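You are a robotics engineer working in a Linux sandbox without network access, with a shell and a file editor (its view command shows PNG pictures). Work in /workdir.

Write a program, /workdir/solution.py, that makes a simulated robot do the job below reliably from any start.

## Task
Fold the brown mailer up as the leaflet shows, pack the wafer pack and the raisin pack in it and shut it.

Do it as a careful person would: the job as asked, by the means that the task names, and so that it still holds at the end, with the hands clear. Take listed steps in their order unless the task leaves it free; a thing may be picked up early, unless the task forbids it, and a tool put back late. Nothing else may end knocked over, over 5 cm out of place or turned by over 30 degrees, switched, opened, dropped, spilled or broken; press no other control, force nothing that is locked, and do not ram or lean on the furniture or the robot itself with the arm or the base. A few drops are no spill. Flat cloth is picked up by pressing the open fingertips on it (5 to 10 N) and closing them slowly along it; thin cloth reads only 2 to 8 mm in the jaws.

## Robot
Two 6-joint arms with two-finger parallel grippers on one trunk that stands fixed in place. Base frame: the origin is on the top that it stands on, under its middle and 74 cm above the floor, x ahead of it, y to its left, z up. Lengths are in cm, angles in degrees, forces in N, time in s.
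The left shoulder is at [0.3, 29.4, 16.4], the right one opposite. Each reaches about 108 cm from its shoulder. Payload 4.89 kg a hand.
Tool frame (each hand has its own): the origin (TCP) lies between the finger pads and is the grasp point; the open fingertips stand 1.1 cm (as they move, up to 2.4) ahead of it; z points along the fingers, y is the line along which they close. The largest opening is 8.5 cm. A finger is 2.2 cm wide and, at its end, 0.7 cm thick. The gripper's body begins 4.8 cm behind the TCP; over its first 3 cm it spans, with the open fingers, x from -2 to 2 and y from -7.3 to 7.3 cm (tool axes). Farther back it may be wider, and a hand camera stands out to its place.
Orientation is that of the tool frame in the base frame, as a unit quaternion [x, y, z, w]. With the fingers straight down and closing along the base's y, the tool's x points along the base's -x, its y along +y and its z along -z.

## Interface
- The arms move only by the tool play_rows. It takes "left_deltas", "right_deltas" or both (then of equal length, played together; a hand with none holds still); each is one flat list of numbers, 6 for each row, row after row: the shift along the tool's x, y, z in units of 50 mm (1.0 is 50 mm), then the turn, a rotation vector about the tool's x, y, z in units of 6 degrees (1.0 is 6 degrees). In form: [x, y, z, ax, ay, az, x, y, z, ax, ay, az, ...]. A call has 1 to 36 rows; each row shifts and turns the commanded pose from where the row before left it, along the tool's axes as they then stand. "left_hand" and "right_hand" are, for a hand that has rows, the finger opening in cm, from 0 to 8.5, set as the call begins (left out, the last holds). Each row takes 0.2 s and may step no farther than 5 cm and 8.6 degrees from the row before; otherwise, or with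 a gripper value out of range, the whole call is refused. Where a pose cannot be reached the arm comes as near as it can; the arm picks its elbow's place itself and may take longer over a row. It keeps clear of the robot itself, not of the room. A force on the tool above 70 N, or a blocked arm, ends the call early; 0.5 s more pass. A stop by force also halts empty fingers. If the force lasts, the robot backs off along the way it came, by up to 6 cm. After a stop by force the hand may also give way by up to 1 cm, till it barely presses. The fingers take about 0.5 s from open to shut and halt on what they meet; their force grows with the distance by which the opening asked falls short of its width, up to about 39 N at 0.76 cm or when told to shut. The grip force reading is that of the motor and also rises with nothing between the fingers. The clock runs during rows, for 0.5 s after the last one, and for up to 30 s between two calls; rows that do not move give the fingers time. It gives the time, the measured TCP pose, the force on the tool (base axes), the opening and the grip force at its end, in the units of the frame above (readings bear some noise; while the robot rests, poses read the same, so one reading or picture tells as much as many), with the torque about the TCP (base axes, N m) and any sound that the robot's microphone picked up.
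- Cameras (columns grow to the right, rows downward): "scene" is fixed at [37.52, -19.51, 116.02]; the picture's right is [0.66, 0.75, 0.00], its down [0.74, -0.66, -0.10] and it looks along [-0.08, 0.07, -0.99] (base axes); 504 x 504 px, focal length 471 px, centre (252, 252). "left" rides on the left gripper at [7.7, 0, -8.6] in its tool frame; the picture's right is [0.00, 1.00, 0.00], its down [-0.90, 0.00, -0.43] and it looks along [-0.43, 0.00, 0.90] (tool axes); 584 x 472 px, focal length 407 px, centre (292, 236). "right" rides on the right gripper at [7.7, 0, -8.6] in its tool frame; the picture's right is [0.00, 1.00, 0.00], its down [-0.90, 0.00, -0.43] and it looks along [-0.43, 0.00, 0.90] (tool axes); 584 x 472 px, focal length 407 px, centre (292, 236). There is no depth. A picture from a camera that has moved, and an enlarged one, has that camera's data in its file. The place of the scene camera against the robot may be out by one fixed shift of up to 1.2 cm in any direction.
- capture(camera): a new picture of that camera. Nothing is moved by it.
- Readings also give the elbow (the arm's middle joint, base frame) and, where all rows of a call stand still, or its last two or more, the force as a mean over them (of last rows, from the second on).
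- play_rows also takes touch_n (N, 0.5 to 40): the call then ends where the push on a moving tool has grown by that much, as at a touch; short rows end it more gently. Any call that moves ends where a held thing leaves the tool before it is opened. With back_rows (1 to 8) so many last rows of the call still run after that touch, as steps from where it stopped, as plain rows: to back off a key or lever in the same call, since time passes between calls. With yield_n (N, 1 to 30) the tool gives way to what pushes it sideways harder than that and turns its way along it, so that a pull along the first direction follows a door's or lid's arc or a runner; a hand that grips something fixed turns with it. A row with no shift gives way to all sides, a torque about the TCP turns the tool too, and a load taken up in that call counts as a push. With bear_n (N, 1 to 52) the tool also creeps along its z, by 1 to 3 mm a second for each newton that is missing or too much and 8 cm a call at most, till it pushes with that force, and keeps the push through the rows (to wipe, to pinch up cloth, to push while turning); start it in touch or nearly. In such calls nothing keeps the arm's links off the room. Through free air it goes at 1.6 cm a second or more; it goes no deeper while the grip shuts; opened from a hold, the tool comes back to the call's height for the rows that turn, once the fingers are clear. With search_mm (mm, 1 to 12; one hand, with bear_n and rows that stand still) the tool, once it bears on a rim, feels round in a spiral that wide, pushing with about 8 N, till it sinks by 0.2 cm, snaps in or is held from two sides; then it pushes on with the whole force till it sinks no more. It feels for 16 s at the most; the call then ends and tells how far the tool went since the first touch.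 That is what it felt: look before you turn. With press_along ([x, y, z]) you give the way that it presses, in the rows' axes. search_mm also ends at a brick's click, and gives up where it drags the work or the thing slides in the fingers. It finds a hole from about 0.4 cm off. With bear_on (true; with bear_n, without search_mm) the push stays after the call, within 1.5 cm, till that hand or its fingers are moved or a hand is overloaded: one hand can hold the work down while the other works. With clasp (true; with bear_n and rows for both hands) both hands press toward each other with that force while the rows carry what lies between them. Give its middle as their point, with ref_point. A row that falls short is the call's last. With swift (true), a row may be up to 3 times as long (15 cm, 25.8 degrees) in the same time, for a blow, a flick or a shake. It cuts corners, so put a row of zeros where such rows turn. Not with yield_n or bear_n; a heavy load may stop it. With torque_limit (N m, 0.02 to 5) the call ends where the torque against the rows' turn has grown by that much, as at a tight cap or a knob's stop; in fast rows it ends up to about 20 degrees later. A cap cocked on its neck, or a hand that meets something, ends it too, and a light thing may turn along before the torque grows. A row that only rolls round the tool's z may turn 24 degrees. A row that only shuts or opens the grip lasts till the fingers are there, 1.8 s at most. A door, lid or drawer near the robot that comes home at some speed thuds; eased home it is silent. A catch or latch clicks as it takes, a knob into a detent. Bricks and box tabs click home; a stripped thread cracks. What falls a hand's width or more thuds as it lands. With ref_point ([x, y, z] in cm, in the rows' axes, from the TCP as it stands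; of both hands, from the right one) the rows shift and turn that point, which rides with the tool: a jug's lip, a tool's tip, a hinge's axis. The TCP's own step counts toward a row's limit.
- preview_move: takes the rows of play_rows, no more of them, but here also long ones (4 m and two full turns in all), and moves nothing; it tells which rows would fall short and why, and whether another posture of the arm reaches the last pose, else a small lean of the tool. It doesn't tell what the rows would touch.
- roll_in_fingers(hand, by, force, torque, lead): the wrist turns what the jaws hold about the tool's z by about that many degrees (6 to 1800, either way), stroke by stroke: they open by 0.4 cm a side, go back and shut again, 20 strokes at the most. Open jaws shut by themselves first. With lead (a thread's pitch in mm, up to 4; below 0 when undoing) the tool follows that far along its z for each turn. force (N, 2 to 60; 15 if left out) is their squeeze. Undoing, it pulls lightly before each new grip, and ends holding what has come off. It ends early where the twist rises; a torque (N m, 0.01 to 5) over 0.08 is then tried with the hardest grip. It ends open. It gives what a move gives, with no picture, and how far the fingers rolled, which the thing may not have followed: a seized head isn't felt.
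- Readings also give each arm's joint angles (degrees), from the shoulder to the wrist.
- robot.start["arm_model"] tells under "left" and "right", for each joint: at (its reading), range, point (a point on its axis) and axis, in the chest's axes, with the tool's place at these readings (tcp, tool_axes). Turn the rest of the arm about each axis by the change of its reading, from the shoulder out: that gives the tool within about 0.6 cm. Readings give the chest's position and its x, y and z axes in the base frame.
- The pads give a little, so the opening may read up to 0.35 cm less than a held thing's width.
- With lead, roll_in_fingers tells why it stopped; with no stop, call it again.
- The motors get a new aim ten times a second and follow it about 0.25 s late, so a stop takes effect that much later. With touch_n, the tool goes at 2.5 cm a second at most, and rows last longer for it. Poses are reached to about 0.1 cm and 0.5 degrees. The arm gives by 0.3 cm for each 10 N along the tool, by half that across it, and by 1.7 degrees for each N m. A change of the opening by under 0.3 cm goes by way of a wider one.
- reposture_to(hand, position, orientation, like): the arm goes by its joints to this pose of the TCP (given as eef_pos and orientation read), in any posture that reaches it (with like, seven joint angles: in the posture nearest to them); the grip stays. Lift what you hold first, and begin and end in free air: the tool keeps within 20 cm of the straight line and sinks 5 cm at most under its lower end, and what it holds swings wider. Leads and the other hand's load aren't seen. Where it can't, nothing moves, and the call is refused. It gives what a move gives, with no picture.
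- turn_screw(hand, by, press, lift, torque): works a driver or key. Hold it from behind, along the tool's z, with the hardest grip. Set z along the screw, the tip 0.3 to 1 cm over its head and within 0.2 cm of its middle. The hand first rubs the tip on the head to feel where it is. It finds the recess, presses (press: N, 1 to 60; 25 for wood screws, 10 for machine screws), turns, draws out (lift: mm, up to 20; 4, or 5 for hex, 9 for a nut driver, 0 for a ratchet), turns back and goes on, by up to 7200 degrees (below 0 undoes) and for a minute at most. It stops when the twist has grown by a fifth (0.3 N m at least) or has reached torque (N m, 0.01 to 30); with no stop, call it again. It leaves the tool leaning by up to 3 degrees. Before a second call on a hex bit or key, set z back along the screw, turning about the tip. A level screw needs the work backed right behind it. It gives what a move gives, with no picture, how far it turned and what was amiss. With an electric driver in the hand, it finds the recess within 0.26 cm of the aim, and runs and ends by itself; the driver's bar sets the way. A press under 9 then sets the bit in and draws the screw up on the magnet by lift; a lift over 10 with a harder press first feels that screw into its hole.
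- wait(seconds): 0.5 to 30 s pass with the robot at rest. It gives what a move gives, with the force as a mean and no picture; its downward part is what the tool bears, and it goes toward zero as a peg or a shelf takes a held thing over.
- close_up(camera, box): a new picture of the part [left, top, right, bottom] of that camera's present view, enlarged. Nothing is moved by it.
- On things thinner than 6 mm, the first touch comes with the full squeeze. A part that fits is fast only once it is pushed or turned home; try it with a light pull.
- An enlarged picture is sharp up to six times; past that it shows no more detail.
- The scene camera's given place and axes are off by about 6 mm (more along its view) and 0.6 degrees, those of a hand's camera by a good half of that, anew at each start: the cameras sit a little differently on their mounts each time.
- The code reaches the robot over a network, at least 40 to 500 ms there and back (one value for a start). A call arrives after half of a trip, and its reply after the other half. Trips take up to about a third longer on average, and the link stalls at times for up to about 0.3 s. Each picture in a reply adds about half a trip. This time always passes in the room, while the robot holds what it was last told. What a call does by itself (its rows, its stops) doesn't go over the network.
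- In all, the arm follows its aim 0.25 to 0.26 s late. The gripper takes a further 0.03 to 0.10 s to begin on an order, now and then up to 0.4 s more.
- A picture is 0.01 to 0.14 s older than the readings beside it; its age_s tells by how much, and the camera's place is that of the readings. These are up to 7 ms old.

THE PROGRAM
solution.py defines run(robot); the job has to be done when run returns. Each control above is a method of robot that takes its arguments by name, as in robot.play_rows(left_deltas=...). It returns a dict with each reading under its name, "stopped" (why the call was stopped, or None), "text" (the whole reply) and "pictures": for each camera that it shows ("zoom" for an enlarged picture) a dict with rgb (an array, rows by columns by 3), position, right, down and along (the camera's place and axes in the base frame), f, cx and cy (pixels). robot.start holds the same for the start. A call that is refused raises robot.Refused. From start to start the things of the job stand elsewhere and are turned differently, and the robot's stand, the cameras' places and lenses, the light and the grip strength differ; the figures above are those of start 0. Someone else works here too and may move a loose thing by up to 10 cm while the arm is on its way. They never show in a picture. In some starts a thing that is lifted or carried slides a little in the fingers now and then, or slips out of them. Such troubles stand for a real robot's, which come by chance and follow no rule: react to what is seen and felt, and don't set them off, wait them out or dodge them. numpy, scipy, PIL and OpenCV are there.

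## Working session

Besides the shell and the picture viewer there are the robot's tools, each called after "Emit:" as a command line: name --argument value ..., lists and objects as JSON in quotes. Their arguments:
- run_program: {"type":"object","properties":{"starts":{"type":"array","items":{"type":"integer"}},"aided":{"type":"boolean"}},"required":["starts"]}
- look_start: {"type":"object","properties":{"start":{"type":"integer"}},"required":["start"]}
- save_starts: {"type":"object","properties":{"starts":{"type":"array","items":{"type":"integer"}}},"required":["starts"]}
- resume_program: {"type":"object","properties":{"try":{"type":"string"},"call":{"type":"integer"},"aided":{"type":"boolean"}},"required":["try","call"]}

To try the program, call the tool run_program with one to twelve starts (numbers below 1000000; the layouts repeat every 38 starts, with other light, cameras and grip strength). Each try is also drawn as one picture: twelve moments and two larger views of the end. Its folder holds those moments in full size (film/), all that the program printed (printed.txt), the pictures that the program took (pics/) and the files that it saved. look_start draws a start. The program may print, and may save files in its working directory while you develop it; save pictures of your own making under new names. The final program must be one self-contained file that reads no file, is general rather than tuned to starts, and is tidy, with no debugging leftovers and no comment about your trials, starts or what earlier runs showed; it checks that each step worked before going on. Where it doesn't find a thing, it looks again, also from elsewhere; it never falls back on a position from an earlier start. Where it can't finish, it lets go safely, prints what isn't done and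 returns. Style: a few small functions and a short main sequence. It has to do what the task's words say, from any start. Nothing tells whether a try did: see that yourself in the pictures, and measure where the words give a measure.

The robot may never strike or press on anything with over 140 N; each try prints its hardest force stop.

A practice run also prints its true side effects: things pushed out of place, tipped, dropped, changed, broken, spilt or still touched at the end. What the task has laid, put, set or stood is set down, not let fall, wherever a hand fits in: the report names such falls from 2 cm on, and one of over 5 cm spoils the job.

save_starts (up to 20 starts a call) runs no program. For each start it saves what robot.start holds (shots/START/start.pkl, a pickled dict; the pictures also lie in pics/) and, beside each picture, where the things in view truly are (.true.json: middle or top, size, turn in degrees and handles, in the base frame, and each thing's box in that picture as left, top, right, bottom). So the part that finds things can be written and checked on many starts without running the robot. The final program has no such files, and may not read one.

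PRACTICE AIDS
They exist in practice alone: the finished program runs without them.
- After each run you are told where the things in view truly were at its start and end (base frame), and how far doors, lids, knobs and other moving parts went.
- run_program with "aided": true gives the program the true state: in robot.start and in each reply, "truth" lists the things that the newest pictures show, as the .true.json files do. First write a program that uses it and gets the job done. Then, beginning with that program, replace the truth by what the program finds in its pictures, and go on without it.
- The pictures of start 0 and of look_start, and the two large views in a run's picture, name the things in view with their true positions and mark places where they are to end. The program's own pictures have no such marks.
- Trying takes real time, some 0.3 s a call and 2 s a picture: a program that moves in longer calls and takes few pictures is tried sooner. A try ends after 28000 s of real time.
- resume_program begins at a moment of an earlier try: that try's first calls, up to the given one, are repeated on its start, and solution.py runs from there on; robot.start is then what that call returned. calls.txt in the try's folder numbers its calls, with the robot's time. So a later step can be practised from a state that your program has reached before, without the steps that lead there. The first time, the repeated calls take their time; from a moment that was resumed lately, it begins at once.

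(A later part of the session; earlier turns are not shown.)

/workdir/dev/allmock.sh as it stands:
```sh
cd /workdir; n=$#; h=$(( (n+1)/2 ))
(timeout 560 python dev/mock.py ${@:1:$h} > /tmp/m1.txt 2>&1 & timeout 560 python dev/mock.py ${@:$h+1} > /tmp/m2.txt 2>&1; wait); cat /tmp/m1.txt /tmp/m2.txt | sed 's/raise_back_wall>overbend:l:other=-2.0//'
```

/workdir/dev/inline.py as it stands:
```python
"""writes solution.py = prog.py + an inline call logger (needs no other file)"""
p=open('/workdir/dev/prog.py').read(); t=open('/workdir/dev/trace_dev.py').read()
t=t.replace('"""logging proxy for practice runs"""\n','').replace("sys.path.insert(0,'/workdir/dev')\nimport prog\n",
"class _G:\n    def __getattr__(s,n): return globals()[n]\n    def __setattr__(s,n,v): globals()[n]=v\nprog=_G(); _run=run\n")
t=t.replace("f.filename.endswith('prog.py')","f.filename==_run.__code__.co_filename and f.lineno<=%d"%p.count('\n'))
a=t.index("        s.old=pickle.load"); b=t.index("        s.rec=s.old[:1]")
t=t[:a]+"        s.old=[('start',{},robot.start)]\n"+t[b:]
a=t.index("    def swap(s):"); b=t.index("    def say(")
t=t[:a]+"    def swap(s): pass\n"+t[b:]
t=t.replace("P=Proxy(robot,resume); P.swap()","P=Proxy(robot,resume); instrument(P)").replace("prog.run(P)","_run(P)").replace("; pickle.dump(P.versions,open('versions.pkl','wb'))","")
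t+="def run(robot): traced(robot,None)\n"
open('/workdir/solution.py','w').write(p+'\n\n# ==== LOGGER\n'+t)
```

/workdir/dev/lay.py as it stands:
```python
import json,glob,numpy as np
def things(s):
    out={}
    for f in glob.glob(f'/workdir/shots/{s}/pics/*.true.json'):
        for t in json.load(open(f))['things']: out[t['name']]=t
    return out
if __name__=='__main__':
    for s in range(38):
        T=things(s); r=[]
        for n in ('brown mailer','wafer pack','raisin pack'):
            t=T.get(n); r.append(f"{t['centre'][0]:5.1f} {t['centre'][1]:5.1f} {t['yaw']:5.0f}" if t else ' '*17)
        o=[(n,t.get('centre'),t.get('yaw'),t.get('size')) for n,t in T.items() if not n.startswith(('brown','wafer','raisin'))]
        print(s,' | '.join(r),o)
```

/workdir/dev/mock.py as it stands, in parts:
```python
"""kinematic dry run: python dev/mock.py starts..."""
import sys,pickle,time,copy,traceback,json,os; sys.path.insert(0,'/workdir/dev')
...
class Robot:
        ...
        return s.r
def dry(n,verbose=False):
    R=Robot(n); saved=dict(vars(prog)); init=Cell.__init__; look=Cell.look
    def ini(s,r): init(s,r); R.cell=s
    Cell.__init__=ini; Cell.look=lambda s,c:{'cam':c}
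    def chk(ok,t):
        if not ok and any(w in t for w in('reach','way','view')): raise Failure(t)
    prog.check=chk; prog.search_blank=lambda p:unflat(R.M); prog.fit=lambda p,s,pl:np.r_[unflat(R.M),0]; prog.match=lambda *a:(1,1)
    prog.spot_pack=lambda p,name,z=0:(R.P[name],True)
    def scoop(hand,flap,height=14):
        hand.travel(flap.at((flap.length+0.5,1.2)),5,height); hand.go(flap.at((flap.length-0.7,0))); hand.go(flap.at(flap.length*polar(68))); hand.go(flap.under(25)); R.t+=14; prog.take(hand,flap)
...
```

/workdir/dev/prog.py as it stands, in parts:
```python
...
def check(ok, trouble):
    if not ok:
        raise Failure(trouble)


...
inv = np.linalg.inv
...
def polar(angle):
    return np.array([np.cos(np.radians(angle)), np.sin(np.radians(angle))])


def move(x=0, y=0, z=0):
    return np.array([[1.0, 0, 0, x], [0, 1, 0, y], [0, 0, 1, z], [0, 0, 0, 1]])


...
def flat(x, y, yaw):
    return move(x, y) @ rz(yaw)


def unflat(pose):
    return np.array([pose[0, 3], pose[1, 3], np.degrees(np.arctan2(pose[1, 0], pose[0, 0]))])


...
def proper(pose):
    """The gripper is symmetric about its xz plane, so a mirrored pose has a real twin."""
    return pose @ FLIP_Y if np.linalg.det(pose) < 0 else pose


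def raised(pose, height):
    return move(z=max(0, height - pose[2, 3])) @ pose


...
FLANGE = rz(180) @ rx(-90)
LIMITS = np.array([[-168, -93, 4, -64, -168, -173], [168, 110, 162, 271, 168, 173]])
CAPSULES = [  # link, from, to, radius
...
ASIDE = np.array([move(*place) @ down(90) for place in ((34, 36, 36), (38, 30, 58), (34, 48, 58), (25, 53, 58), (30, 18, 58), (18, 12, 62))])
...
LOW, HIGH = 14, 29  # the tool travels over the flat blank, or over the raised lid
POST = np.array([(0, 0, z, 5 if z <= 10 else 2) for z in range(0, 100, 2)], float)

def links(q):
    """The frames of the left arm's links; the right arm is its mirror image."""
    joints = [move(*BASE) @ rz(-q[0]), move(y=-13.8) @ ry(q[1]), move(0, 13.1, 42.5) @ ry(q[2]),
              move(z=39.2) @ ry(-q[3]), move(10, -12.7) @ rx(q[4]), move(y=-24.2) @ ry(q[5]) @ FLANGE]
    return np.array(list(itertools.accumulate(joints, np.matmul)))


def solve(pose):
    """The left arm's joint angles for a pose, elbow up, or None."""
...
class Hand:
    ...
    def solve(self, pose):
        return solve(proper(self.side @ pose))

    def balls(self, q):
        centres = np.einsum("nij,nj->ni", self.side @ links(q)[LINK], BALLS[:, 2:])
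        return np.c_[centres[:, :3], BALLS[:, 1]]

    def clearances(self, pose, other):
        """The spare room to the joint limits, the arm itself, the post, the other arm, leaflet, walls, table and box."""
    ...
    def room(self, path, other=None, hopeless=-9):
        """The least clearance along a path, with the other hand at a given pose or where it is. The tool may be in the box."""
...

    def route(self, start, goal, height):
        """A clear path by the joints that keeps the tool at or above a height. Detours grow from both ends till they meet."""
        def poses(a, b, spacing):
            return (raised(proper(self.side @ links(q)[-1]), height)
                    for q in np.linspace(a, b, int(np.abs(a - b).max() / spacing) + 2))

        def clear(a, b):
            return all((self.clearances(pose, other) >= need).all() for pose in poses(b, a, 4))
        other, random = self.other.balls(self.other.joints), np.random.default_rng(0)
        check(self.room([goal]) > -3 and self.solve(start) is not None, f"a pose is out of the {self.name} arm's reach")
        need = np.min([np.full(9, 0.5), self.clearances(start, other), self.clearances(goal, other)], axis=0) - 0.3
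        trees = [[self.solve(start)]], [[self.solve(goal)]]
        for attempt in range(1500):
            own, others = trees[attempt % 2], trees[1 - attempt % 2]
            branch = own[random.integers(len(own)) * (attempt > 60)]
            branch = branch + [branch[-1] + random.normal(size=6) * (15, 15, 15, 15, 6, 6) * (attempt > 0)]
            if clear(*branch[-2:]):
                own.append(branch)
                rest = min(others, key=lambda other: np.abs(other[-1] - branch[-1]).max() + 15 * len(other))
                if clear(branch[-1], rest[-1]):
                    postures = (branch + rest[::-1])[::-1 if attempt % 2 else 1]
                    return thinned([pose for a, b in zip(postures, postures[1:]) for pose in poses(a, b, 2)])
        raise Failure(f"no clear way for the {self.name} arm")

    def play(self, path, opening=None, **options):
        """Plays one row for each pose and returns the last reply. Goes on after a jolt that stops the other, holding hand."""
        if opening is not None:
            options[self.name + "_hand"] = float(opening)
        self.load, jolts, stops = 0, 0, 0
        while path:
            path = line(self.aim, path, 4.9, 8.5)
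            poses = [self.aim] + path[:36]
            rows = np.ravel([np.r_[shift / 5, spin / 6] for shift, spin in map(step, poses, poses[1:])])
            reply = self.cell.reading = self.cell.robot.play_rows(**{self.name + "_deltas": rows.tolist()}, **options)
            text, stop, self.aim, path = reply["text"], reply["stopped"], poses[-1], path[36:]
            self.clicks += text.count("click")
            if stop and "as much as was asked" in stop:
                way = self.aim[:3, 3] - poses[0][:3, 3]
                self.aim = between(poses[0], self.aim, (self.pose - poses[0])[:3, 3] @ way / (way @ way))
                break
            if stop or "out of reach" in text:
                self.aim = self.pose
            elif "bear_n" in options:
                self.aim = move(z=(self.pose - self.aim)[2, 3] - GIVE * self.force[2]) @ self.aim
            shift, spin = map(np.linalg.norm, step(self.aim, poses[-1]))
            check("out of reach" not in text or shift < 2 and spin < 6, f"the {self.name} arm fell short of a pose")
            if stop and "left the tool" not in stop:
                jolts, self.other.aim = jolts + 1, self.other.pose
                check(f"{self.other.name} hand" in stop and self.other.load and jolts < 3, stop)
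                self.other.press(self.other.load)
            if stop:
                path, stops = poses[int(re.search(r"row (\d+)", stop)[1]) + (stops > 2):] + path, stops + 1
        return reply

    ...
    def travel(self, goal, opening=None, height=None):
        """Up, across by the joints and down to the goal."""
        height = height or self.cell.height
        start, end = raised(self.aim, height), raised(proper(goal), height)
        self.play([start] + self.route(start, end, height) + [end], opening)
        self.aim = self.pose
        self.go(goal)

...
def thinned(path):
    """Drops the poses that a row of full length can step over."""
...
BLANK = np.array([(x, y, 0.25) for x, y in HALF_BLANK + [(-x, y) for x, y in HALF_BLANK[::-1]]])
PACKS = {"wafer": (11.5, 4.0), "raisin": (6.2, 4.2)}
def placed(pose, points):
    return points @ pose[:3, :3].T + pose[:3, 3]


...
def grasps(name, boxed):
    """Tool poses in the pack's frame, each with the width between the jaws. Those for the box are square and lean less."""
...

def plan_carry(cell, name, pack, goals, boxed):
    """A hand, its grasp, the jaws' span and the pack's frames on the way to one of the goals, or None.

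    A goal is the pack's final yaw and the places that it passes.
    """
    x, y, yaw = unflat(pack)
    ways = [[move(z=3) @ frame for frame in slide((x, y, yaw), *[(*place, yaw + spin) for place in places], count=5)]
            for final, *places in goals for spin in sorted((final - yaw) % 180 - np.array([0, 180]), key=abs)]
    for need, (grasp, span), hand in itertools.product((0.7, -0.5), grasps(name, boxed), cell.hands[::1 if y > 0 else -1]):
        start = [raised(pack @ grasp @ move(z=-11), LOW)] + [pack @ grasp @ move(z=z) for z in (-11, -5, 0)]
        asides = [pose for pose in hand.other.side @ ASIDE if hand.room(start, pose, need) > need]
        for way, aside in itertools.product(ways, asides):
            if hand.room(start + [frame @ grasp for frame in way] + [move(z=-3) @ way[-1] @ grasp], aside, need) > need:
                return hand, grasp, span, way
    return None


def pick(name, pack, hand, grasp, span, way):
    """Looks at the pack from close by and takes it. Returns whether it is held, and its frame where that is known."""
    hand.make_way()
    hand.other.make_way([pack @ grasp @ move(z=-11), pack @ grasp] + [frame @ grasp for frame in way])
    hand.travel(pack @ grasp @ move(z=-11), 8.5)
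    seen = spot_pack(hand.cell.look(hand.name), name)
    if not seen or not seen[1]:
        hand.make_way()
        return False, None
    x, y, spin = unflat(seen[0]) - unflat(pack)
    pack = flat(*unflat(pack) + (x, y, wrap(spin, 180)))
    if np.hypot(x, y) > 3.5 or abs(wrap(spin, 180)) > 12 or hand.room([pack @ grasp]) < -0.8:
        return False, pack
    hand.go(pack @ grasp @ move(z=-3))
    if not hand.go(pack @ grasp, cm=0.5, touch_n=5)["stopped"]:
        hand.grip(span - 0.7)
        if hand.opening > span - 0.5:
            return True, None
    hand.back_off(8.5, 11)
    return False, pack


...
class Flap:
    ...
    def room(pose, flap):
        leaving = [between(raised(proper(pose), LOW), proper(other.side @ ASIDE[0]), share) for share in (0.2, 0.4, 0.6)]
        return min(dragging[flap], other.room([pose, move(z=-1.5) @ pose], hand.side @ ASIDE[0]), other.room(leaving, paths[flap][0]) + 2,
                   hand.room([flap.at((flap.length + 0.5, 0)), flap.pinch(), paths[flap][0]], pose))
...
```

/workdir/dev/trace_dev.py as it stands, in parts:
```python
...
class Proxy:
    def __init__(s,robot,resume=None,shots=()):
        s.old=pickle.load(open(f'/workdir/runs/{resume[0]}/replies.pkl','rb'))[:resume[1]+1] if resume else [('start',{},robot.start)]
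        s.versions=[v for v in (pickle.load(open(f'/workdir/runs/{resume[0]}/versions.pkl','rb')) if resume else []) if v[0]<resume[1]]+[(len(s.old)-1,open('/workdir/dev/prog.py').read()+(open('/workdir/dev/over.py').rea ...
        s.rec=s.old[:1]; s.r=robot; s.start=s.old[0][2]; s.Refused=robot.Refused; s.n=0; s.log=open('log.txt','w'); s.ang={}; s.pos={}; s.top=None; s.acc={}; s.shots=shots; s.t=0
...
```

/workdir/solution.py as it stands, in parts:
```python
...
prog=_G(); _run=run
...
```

```bash
cd /workdir; grep -E "^16[0-9] " runs/098_start209/log.txt | cut -c1-170;  grep -E "^(16[6-9]|17[0-2]) " runs/098_start213/log.txt | cut -c1-170; python - <<'E'
s=open('dev/prog.py').read()
a=s.index("    def route(self, start, goal, height):"); b=s.index("    def play(self, path")
new='''    def route(self, start, goal, height, other=None, attempts=1500):
        """A clear path by the joints that keeps the tool at or above a height, or None.

        Detours grow from both ends till they meet. The first ones tried give the leaflet a wide berth.
        """
        def passing(a, b, spacing):
            return np.linspace(a, b, int(np.abs(a - b).max() / spacing) + 2)

        def pose_at(q):
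            return raised(proper(self.side @ links(q)[-1]), height)

        def clear_at(q):
            needs = [room + berth * np.abs(q - end).max() / 40 for end, room in zip(ends, rooms)] + [berth + 0.5]
            return (self.clearances(pose_at(q), arm) >= np.min(needs, axis=0) - 0.3).all()

        def clear(a, b):
            return all(map(clear_at, passing(b, a, 4)))
        if self.room([goal], other) < -3 or self.solve(start) is None:
            return None
        arm, random = self.other.balls(self.other.solve(self.other.pose if other is None else other)), np.random.default_rng(0)
        ends, rooms = [self.solve(start), self.solve(goal)], [self.clearances(start, arm), self.clearances(goal, arm)]
        trees = [[[end]] for end in ends]
        for attempt in range(attempts):
            berth = LEAFLET_BERTH * (attempt < 60)
            own, others = trees[attempt % 2], trees[1 - attempt % 2]
            branch = own[random.integers(len(own)) * (attempt > 120)]
            branch = branch + [branch[-1] + random.normal(size=6) * (15, 15, 15, 15, 6, 6) * (attempt % 60 > 0)]
            if clear(*branch[-2:]):
                own.append(branch)
                rest = min(others, key=lambda twig: np.abs(twig[-1] - branch[-1]).max() + 15 * len(twig))
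                if clear(branch[-1], rest[-1]):
                    postures = (branch + rest[::-1])[::-1 if attempt % 2 else 1]
                    return thinned([pose_at(q) for a, b in zip(postures, postures[1:]) for q in passing(a, b, 2)])
        return None

'''
s=s[:a]+new+s[b:]
old='''        self.play([start] + self.route(start, end, height) + [end], opening)
'''
new='''        across = self.route(start, end, height)
        check(across, f"no clear way for the {self.name} arm")
        self.play([start, *across, end], opening)
'''
assert old in s; s=s.replace(old,new)
s=s.replace("[[-168, -93, 4, -64,","[[-168, -93, 14, -64,")
s=s.replace('''POST = np.array(''','''LEAFLET_BERTH = np.array([0, 0, 0, 0, 3.5, 0, 0, 0, 0])
POST = np.array(''')
old=s[s.index("    for need, (grasp, span), hand in itertools.product((0.7, -0.5)"):s.index("def pick(")]
new='''    for need, (grasp, span), hand in itertools.product((0.7, -0.5), grasps(name, boxed), cell.hands[::1 if y > 0 else -1]):
        start = approach(pack @ grasp, 11)
        asides = [pose for pose in hand.other.side @ ASIDE if hand.room(start, pose, need) > need]
        for way, aside in itertools.product(ways, asides):
            path = start + [frame @ grasp for frame in way] + approach(move(z=-3) @ way[-1] @ grasp, 0 if boxed else 7)[::-1]
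            if hand.room(path, aside, need) > need:
                if hand.route(proper(hand.side @ ASIDE[0]), start[0], LOW, aside, 150):
                    return hand, grasp, span, way
                break
    return None


'''
s=s.replace(old,new)
s=s.replace('''def plan_carry(''','''def approach(pose, distance):
    """The poses from the travelling height down to that far behind a pose, and on along the fingers."""
    return [raised(pose @ move(z=-distance), LOW)] + [pose @ move(z=-share * distance) for share in (1, 0.5, 0)]


def plan_carry(''')
open('dev/prog.py','w').write(s)
m=open('dev/mock.py').read()
open('dev/mock.py','w').write(m)
E
bash dev/allmock.sh $(seq 0 37) | sed -E 's/[^ ]*:lid=[^ ]*//g; s/raise_back_wall>overbend:r:other=-2.0//; s/fold_ears:l:post=-0.9//; s/take_over>back_off:l:self=-0.8//' | cut -c1-300
```

```text
160 fold_side>roll_side   r:26.1,-5.4,10.1 F-0,0,-0 o4.3/0 | 
161 fold_side>roll_side   r:27.1,3.0,11.4 F-0,0,1 o4.3/0 | 
162 fold_side>roll_side   r:27.5,7.0,6.8 F1,1,2 o4.32/1 | 
163 fold_side>roll_side   r:27.5,7.2,6.8 F-1,4,5 o3.28/2 | 
164 fold_side>roll_side   r:27.5,7.4,6.5 F-0,8,6 o2.3/4 | 
165 fold_side>roll_side   r:27.5,7.5,6.5 F1,-2,1 o1.8/16 | !! stopped in row 1 (left hand): the force on the tool passed its limit at 70 N (the readings are from after th
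166 roll_side>press   l:29.3,23.7,2.9 F-2,1,26 o0.0/26 | 
167 press>bear   l:29.3,23.7,2.8 F-6,2,39 o0.0/26 | 
168 fold_side>roll_side   r:27.6,7.4,6.4 F-4,3,6 o1.65/10 | 
169 fold_side>roll_side   r:27.5,7.2,6.3 F-5,-0,8 o1.34/25 | 
166 fold_side>roll_side   r:27.0,7.2,6.8 F-0,3,3 o4.4/2 | 
167 fold_side>roll_side   r:27.0,7.6,6.7 F1,3,6 o3.23/2 | 
168 fold_side>roll_side   r:27.1,7.7,6.5 F1,9,5 o2.35/5 | 
169 fold_side>roll_side   r:27.0,7.8,6.4 F-0,0,-0 o1.76/12 | !! stopped in row 1 (left hand): the force on the tool passed its limit at 70 N (the readings are from after 
170 roll_side>press   l:27.6,23.9,2.9 F-6,-0,26 o0.01/27 | 
171 press>bear   l:27.6,23.9,2.9 F-8,1,38 o0.01/27 | 
172 fold_side>roll_side   r:27.0,7.7,6.3 F4,3,3 o1.68/7 | 
0 ok x-29..61 740s 290 calls cpu 9 DRAGl(-1,2)@6/54 rP:l30 wB:r30 rH:l15 rB:r0 | 
1 ok x-29..65 737s 292 calls cpu 11 DRAGl(-1,6)@3/54 wP:r55 rP:r42 wB:r15 rB:l8 | 
2 ok x-29..65 781s 308 calls cpu 13 DRAGl(-1,6)@3/54 wP:l42 rP:r30 wB:r15 rH:l15 rB:r0 | 
3 ok x-30..52 812s 309 calls cpu 20 nudge DRAGl(-5,15)@-0/90 DRAGl(-1,6)@3/72 rP:r42 wB:l30 rB:r8 | drag_blank>make_way>travel:r:other=-1.7          
4 ok x-27..62 761s 302 calls cpu 12 DRAGl(-1,6)@3/54 rP:l30 wH:r30t38 wB:r15 rH:l15 rB:r0 | 
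5 ok x-27..69 762s 302 calls cpu 9 DRAGl(-1,5)@3/54 wP:r15 rP:l42 wB:r30 rH:l15 rB:r0 | 
6 ok x-29..58 770s 306 calls cpu 11 DRAGl(-1,-0)@6/54 wP:r30 rP:r30 wB:r30 rH:l15 rB:r0 | 
7 ok x-27..68 754s 302 calls cpu 9 DRAGl(-1,6)@3/54 wP:r30 rP:l15 wB:r30 rH:l15 rB:r0 | 
8 ok x-30..55 872s 336 calls cpu 18 wP:l30 rP:l30 nudge DRAGl(-5,15)@0/90 DRAGl(-1,6)@3/72 wB:l30 rH:r15 rB:l0 | drag_blank>make_way>travel:r:other=-1.7          
9 ok x-29..58 763s 302 calls cpu 12 DRAGl(-1,6)@3/54 wP:r42 rP:l30 wB:r30 rH:l15 rB:r0 | 
10 ok x-29..62 765s 306 calls cpu 12 DRAGl(-1,6)@3/54 wP:r30 rP:r15 wB:r30 rH:l15 rB:r0 | 
11 ok x-27..58 760s 298 calls cpu 11 DRAGl(-1,6)@3/54 rP:r30 wB:l12 rH:l15 rB:r0 |  move_pack>deliver>carry:l:box=-0.7
12 ok x-29..60 759s 302 calls cpu 11 DRAGl(-1,2)@6/54 wP:r15 rP:l42 wB:r30 rH:l15 rB:r0 | 
13 ok x-27..63 769s 306 calls cpu 12 DRAGl(-1,6)@3/54 wP:r30 rP:r30 wB:r30 rH:l15 rB:r0 | 
14 ok x-29..68 740s 290 calls cpu 11 DRAGl(-1,-0)@6/54 wP:l30 rP:l15 wB:r15 rB:l8 | 
15 ok x-29..58 732s 288 calls cpu 11 DRAGl(-1,-0)@6/54 wP:r15 rP:l42 wB:r30 rB:l8 | 
16 ok x-29..71 736s 288 calls cpu 12 DRAGl(-1,6)@3/54 wP:r30 rP:l42t20 wB:r30 rB:l8 | 
17 ok x-30..52 832s 322 calls cpu 18 wP:l30 rP:r42 nudge DRAGr(-5,15)@-0/90 DRAGr(-1,6)@3/72 wB:l30 rB:r8 | drag_blank>make_way>travel:l:other=-1.7 hold>press>bear:l:leaf=-0.7          fold_ears:r:leaf=-0.9 
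18 ok x-30..52 793s 309 calls cpu 18 DRAGl(-5,15)@0/90 rP:r15 DRAGl(-1,6)@3/72 wB:l30 rH:r15 rB:l0 | drag_blank>hold>travel:r:other=-1.1 drag_blank>make_way>travel:r:other=-1.7          
19 ok x-27..68 752s 302 calls cpu 12 DRAGl(-1,6)@3/54 wP:r42 rP:l15 wB:r30 rH:l15 rB:r0 | 
20 ok x-29..71 754s 302 calls cpu 15 DRAGl(-1,6)@3/54 wP:r15 rP:l15 wB:r30 rH:l15 rB:r0 | 
21 ok x-29..61 729s 288 calls cpu 13 DRAGl(-1,6)@6/54 wP:r55t-20 rP:l30 wB:r15 rB:l8 | 
22 ok x-29..58 698s 274 calls cpu 10 DRAGr(-1,5)@3/54 rP:l30 wB:r0 rB:l8 | 
23 ok x-29..63 749s 293 calls cpu 35 DRAGl(-1,-0)@6/54 rP:r30 wH:r42t20 wB:r15 rB:l8 | 
24 ok x-27..60 771s 306 calls cpu 11 DRAGl(-1,6)@6/54 wP:r42 rP:r30 wB:r30 rH:l15 rB:r0 | 
25 ok x-27..67 758s 302 calls cpu 13 DRAGl(-1,6)@3/54 wP:r55t20 rP:l15 wB:r30 rH:l15 rB:r0 | 
26 ok x-27..61 727s 288 calls cpu 10 DRAGl(-1,6)@3/54 wP:r15 rP:l42 wB:r15 rB:l8 | 
27 ok x-30..52 825s 321 calls cpu 19 DRAGl(-5,15)@0/90 wP:l30 rP:r15 DRAGl(-1,6)@3/72 wB:l30 rH:r15 rB:l0 | drag_blank>make_way>travel:r:other=-1.7          
28 ok x-29..60 761s 302 calls cpu 12 DRAGl(-1,6)@3/54 wP:r42 rP:l30 wB:r30 rH:l15 rB:r0 | 
29 ok x-27..63 766s 304 calls cpu 12 DRAGl(-1,5)@3/54 wP:l30 rP:l42 wB:r15 rH:l15 rB:r0 | 
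30 ok x-29..58 731s 288 calls cpu 10 DRAGl(-1,2)@6/54 wP:r30 rP:l42 wB:r30 rB:l8 | 
31 ok x-27..73 771s 306 calls cpu 12 DRAGl(-1,-0)@6/54 wP:r15 rP:r30 wB:r30 rH:l15 rB:r0 | 
32 ok x-29..67 770s 302 calls cpu 16 DRAGl(-4,-0)@6/54 rP:l55 wH:r30 wB:r15 rH:l15 rB:r0 | 
33 ok x-31..52 803s 309 calls cpu 15 DRAGl(-5,15)@0/90 rP:r30 DRAGl(-1,6)@3/72 wB:l30 rH:r15 rB:l0 | drag_blank>make_way>travel:r:other=-1.7          
34 ok x-29..57 768s 304 calls cpu 16 DRAGr(-1,2)@6/54 rP:l15 wH:r30t38 wB:l15 rH:l15 rB:r0 | 
35 ok x-30..52 795s 309 calls cpu 18 DRAGl(-5,15)@0/90 rP:r15 DRAGl(-1,6)@3/72 wB:l30 rH:r15 rB:l0 | drag_blank>make_way>travel:r:other=-1.7 hold>press>bear:l:leaf=-0.8          
36 ok x-30..61 870s 338 calls cpu 20 wP:r30 rP:l30 nudge DRAGr(-5,15)@0/90 DRAGr(-1,6)@3/54 wB:l30 rH:r15 rB:l0 | drag_blank>make_way>travel:l:other=-1.7          
37 ok x-31..52 825s 323 calls cpu 15 DRAGr(-5,15)@0/90 wP:l15 rP:r42 DRAGr(-1,6)@3/72 wB:l30 rH:r15 rB:l0 | drag_blank>make_way>travel:l:other=-1.7 hold>press>bear:l:leaf=-1.2          
```

```bash
cd /workdir; python - <<'E'
m=open('dev/mock.py').read()
if 'def fuzz' not in m:
    m=m.replace("def dry(n,verbose=False):\n    R=Robot(n);",'''def fuzz(R,seed):
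    g=np.random.default_rng(seed); x,y,a=unflat(R.M); A=a>0
    def free(pts,post=6):
        return np.hypot(pts[:,0]-6,abs(pts[:,1])-42).min()>8.5 and np.hypot(pts[:,0],pts[:,1]).min()>post
    for _ in range(200):
        M=flat(x+g.uniform(-2,2),y+g.uniform(-3,3),a+g.uniform(-10,10))
        if 55<abs(unflat(M)[2])<130: break
    R.M=M; front=max(placed(M,BLANK)[:,0].max(),33) if A else 33
    for k,P in R.P.items():
        l,w=PACKS[k]; rim=np.array([(u*l,v*w,0) for u in np.linspace(-.5,.5,7) for v in(-.5,.5)])
        for _ in range(500):
            Q=flat(*P[:2,3]+g.uniform(0,9)*polar(g.uniform(0,360)),g.uniform(-180,180)); pts=placed(Q,rim)
            if free(pts) and pts[:,0].max()<front+2 and pts[:,0].min()>-6 and abs(pts[:,1]).max()<max(52,abs(P[1,3])+5) and all(cv2.pointPolygonTest(BLANK[:,:2].astype(np.float32),p,True)<-1.5 for p in placed(inv(M),pts)[:,:2].tolist()): R.P[k]=Q; break
    R.log.append('['+' | '.join(','.join(f'{v:.0f}' for v in unflat(P)) for P in (R.M,*R.P.values()))+']')
def dry(n,verbose=False):
    R=Robot(n%38)
    if n>=38: fuzz(R,n)
    pass;''')
    open('dev/mock.py','w').write(m)
E
mkdir -p /tmp/fz; cp dev/prog.py dev/prog_099.py; python dev/inline.py; python -c "import solution"
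(nohup nice -n 19 python dev/mock.py $(seq 38 227) > /tmp/fz/a.txt 2>&1 &) ; sleep 30; cat /tmp/fz/a.txt | cut -c1-250
```

```text
38 ok x-29..61 743s 292 calls cpu 9 [20,-6,120 | 29,-47,-166 | 7,26,-22] DRAGl(-1,2)@6/54 rP:r42 wB:r15 rH:l15 rB:r0 | raise_back_wall>overbend:l:other=-2.0
39 ok x-29..63 784s 308 calls cpu 11 [21,3,79 | 17,-34,105 | 12,30,159] DRAGl(-1,6)@3/54 wP:l15 rP:r42 wB:r15 rH:l15 rB:r0 | raise_back_wall>overbend:l:other=-2.0
```

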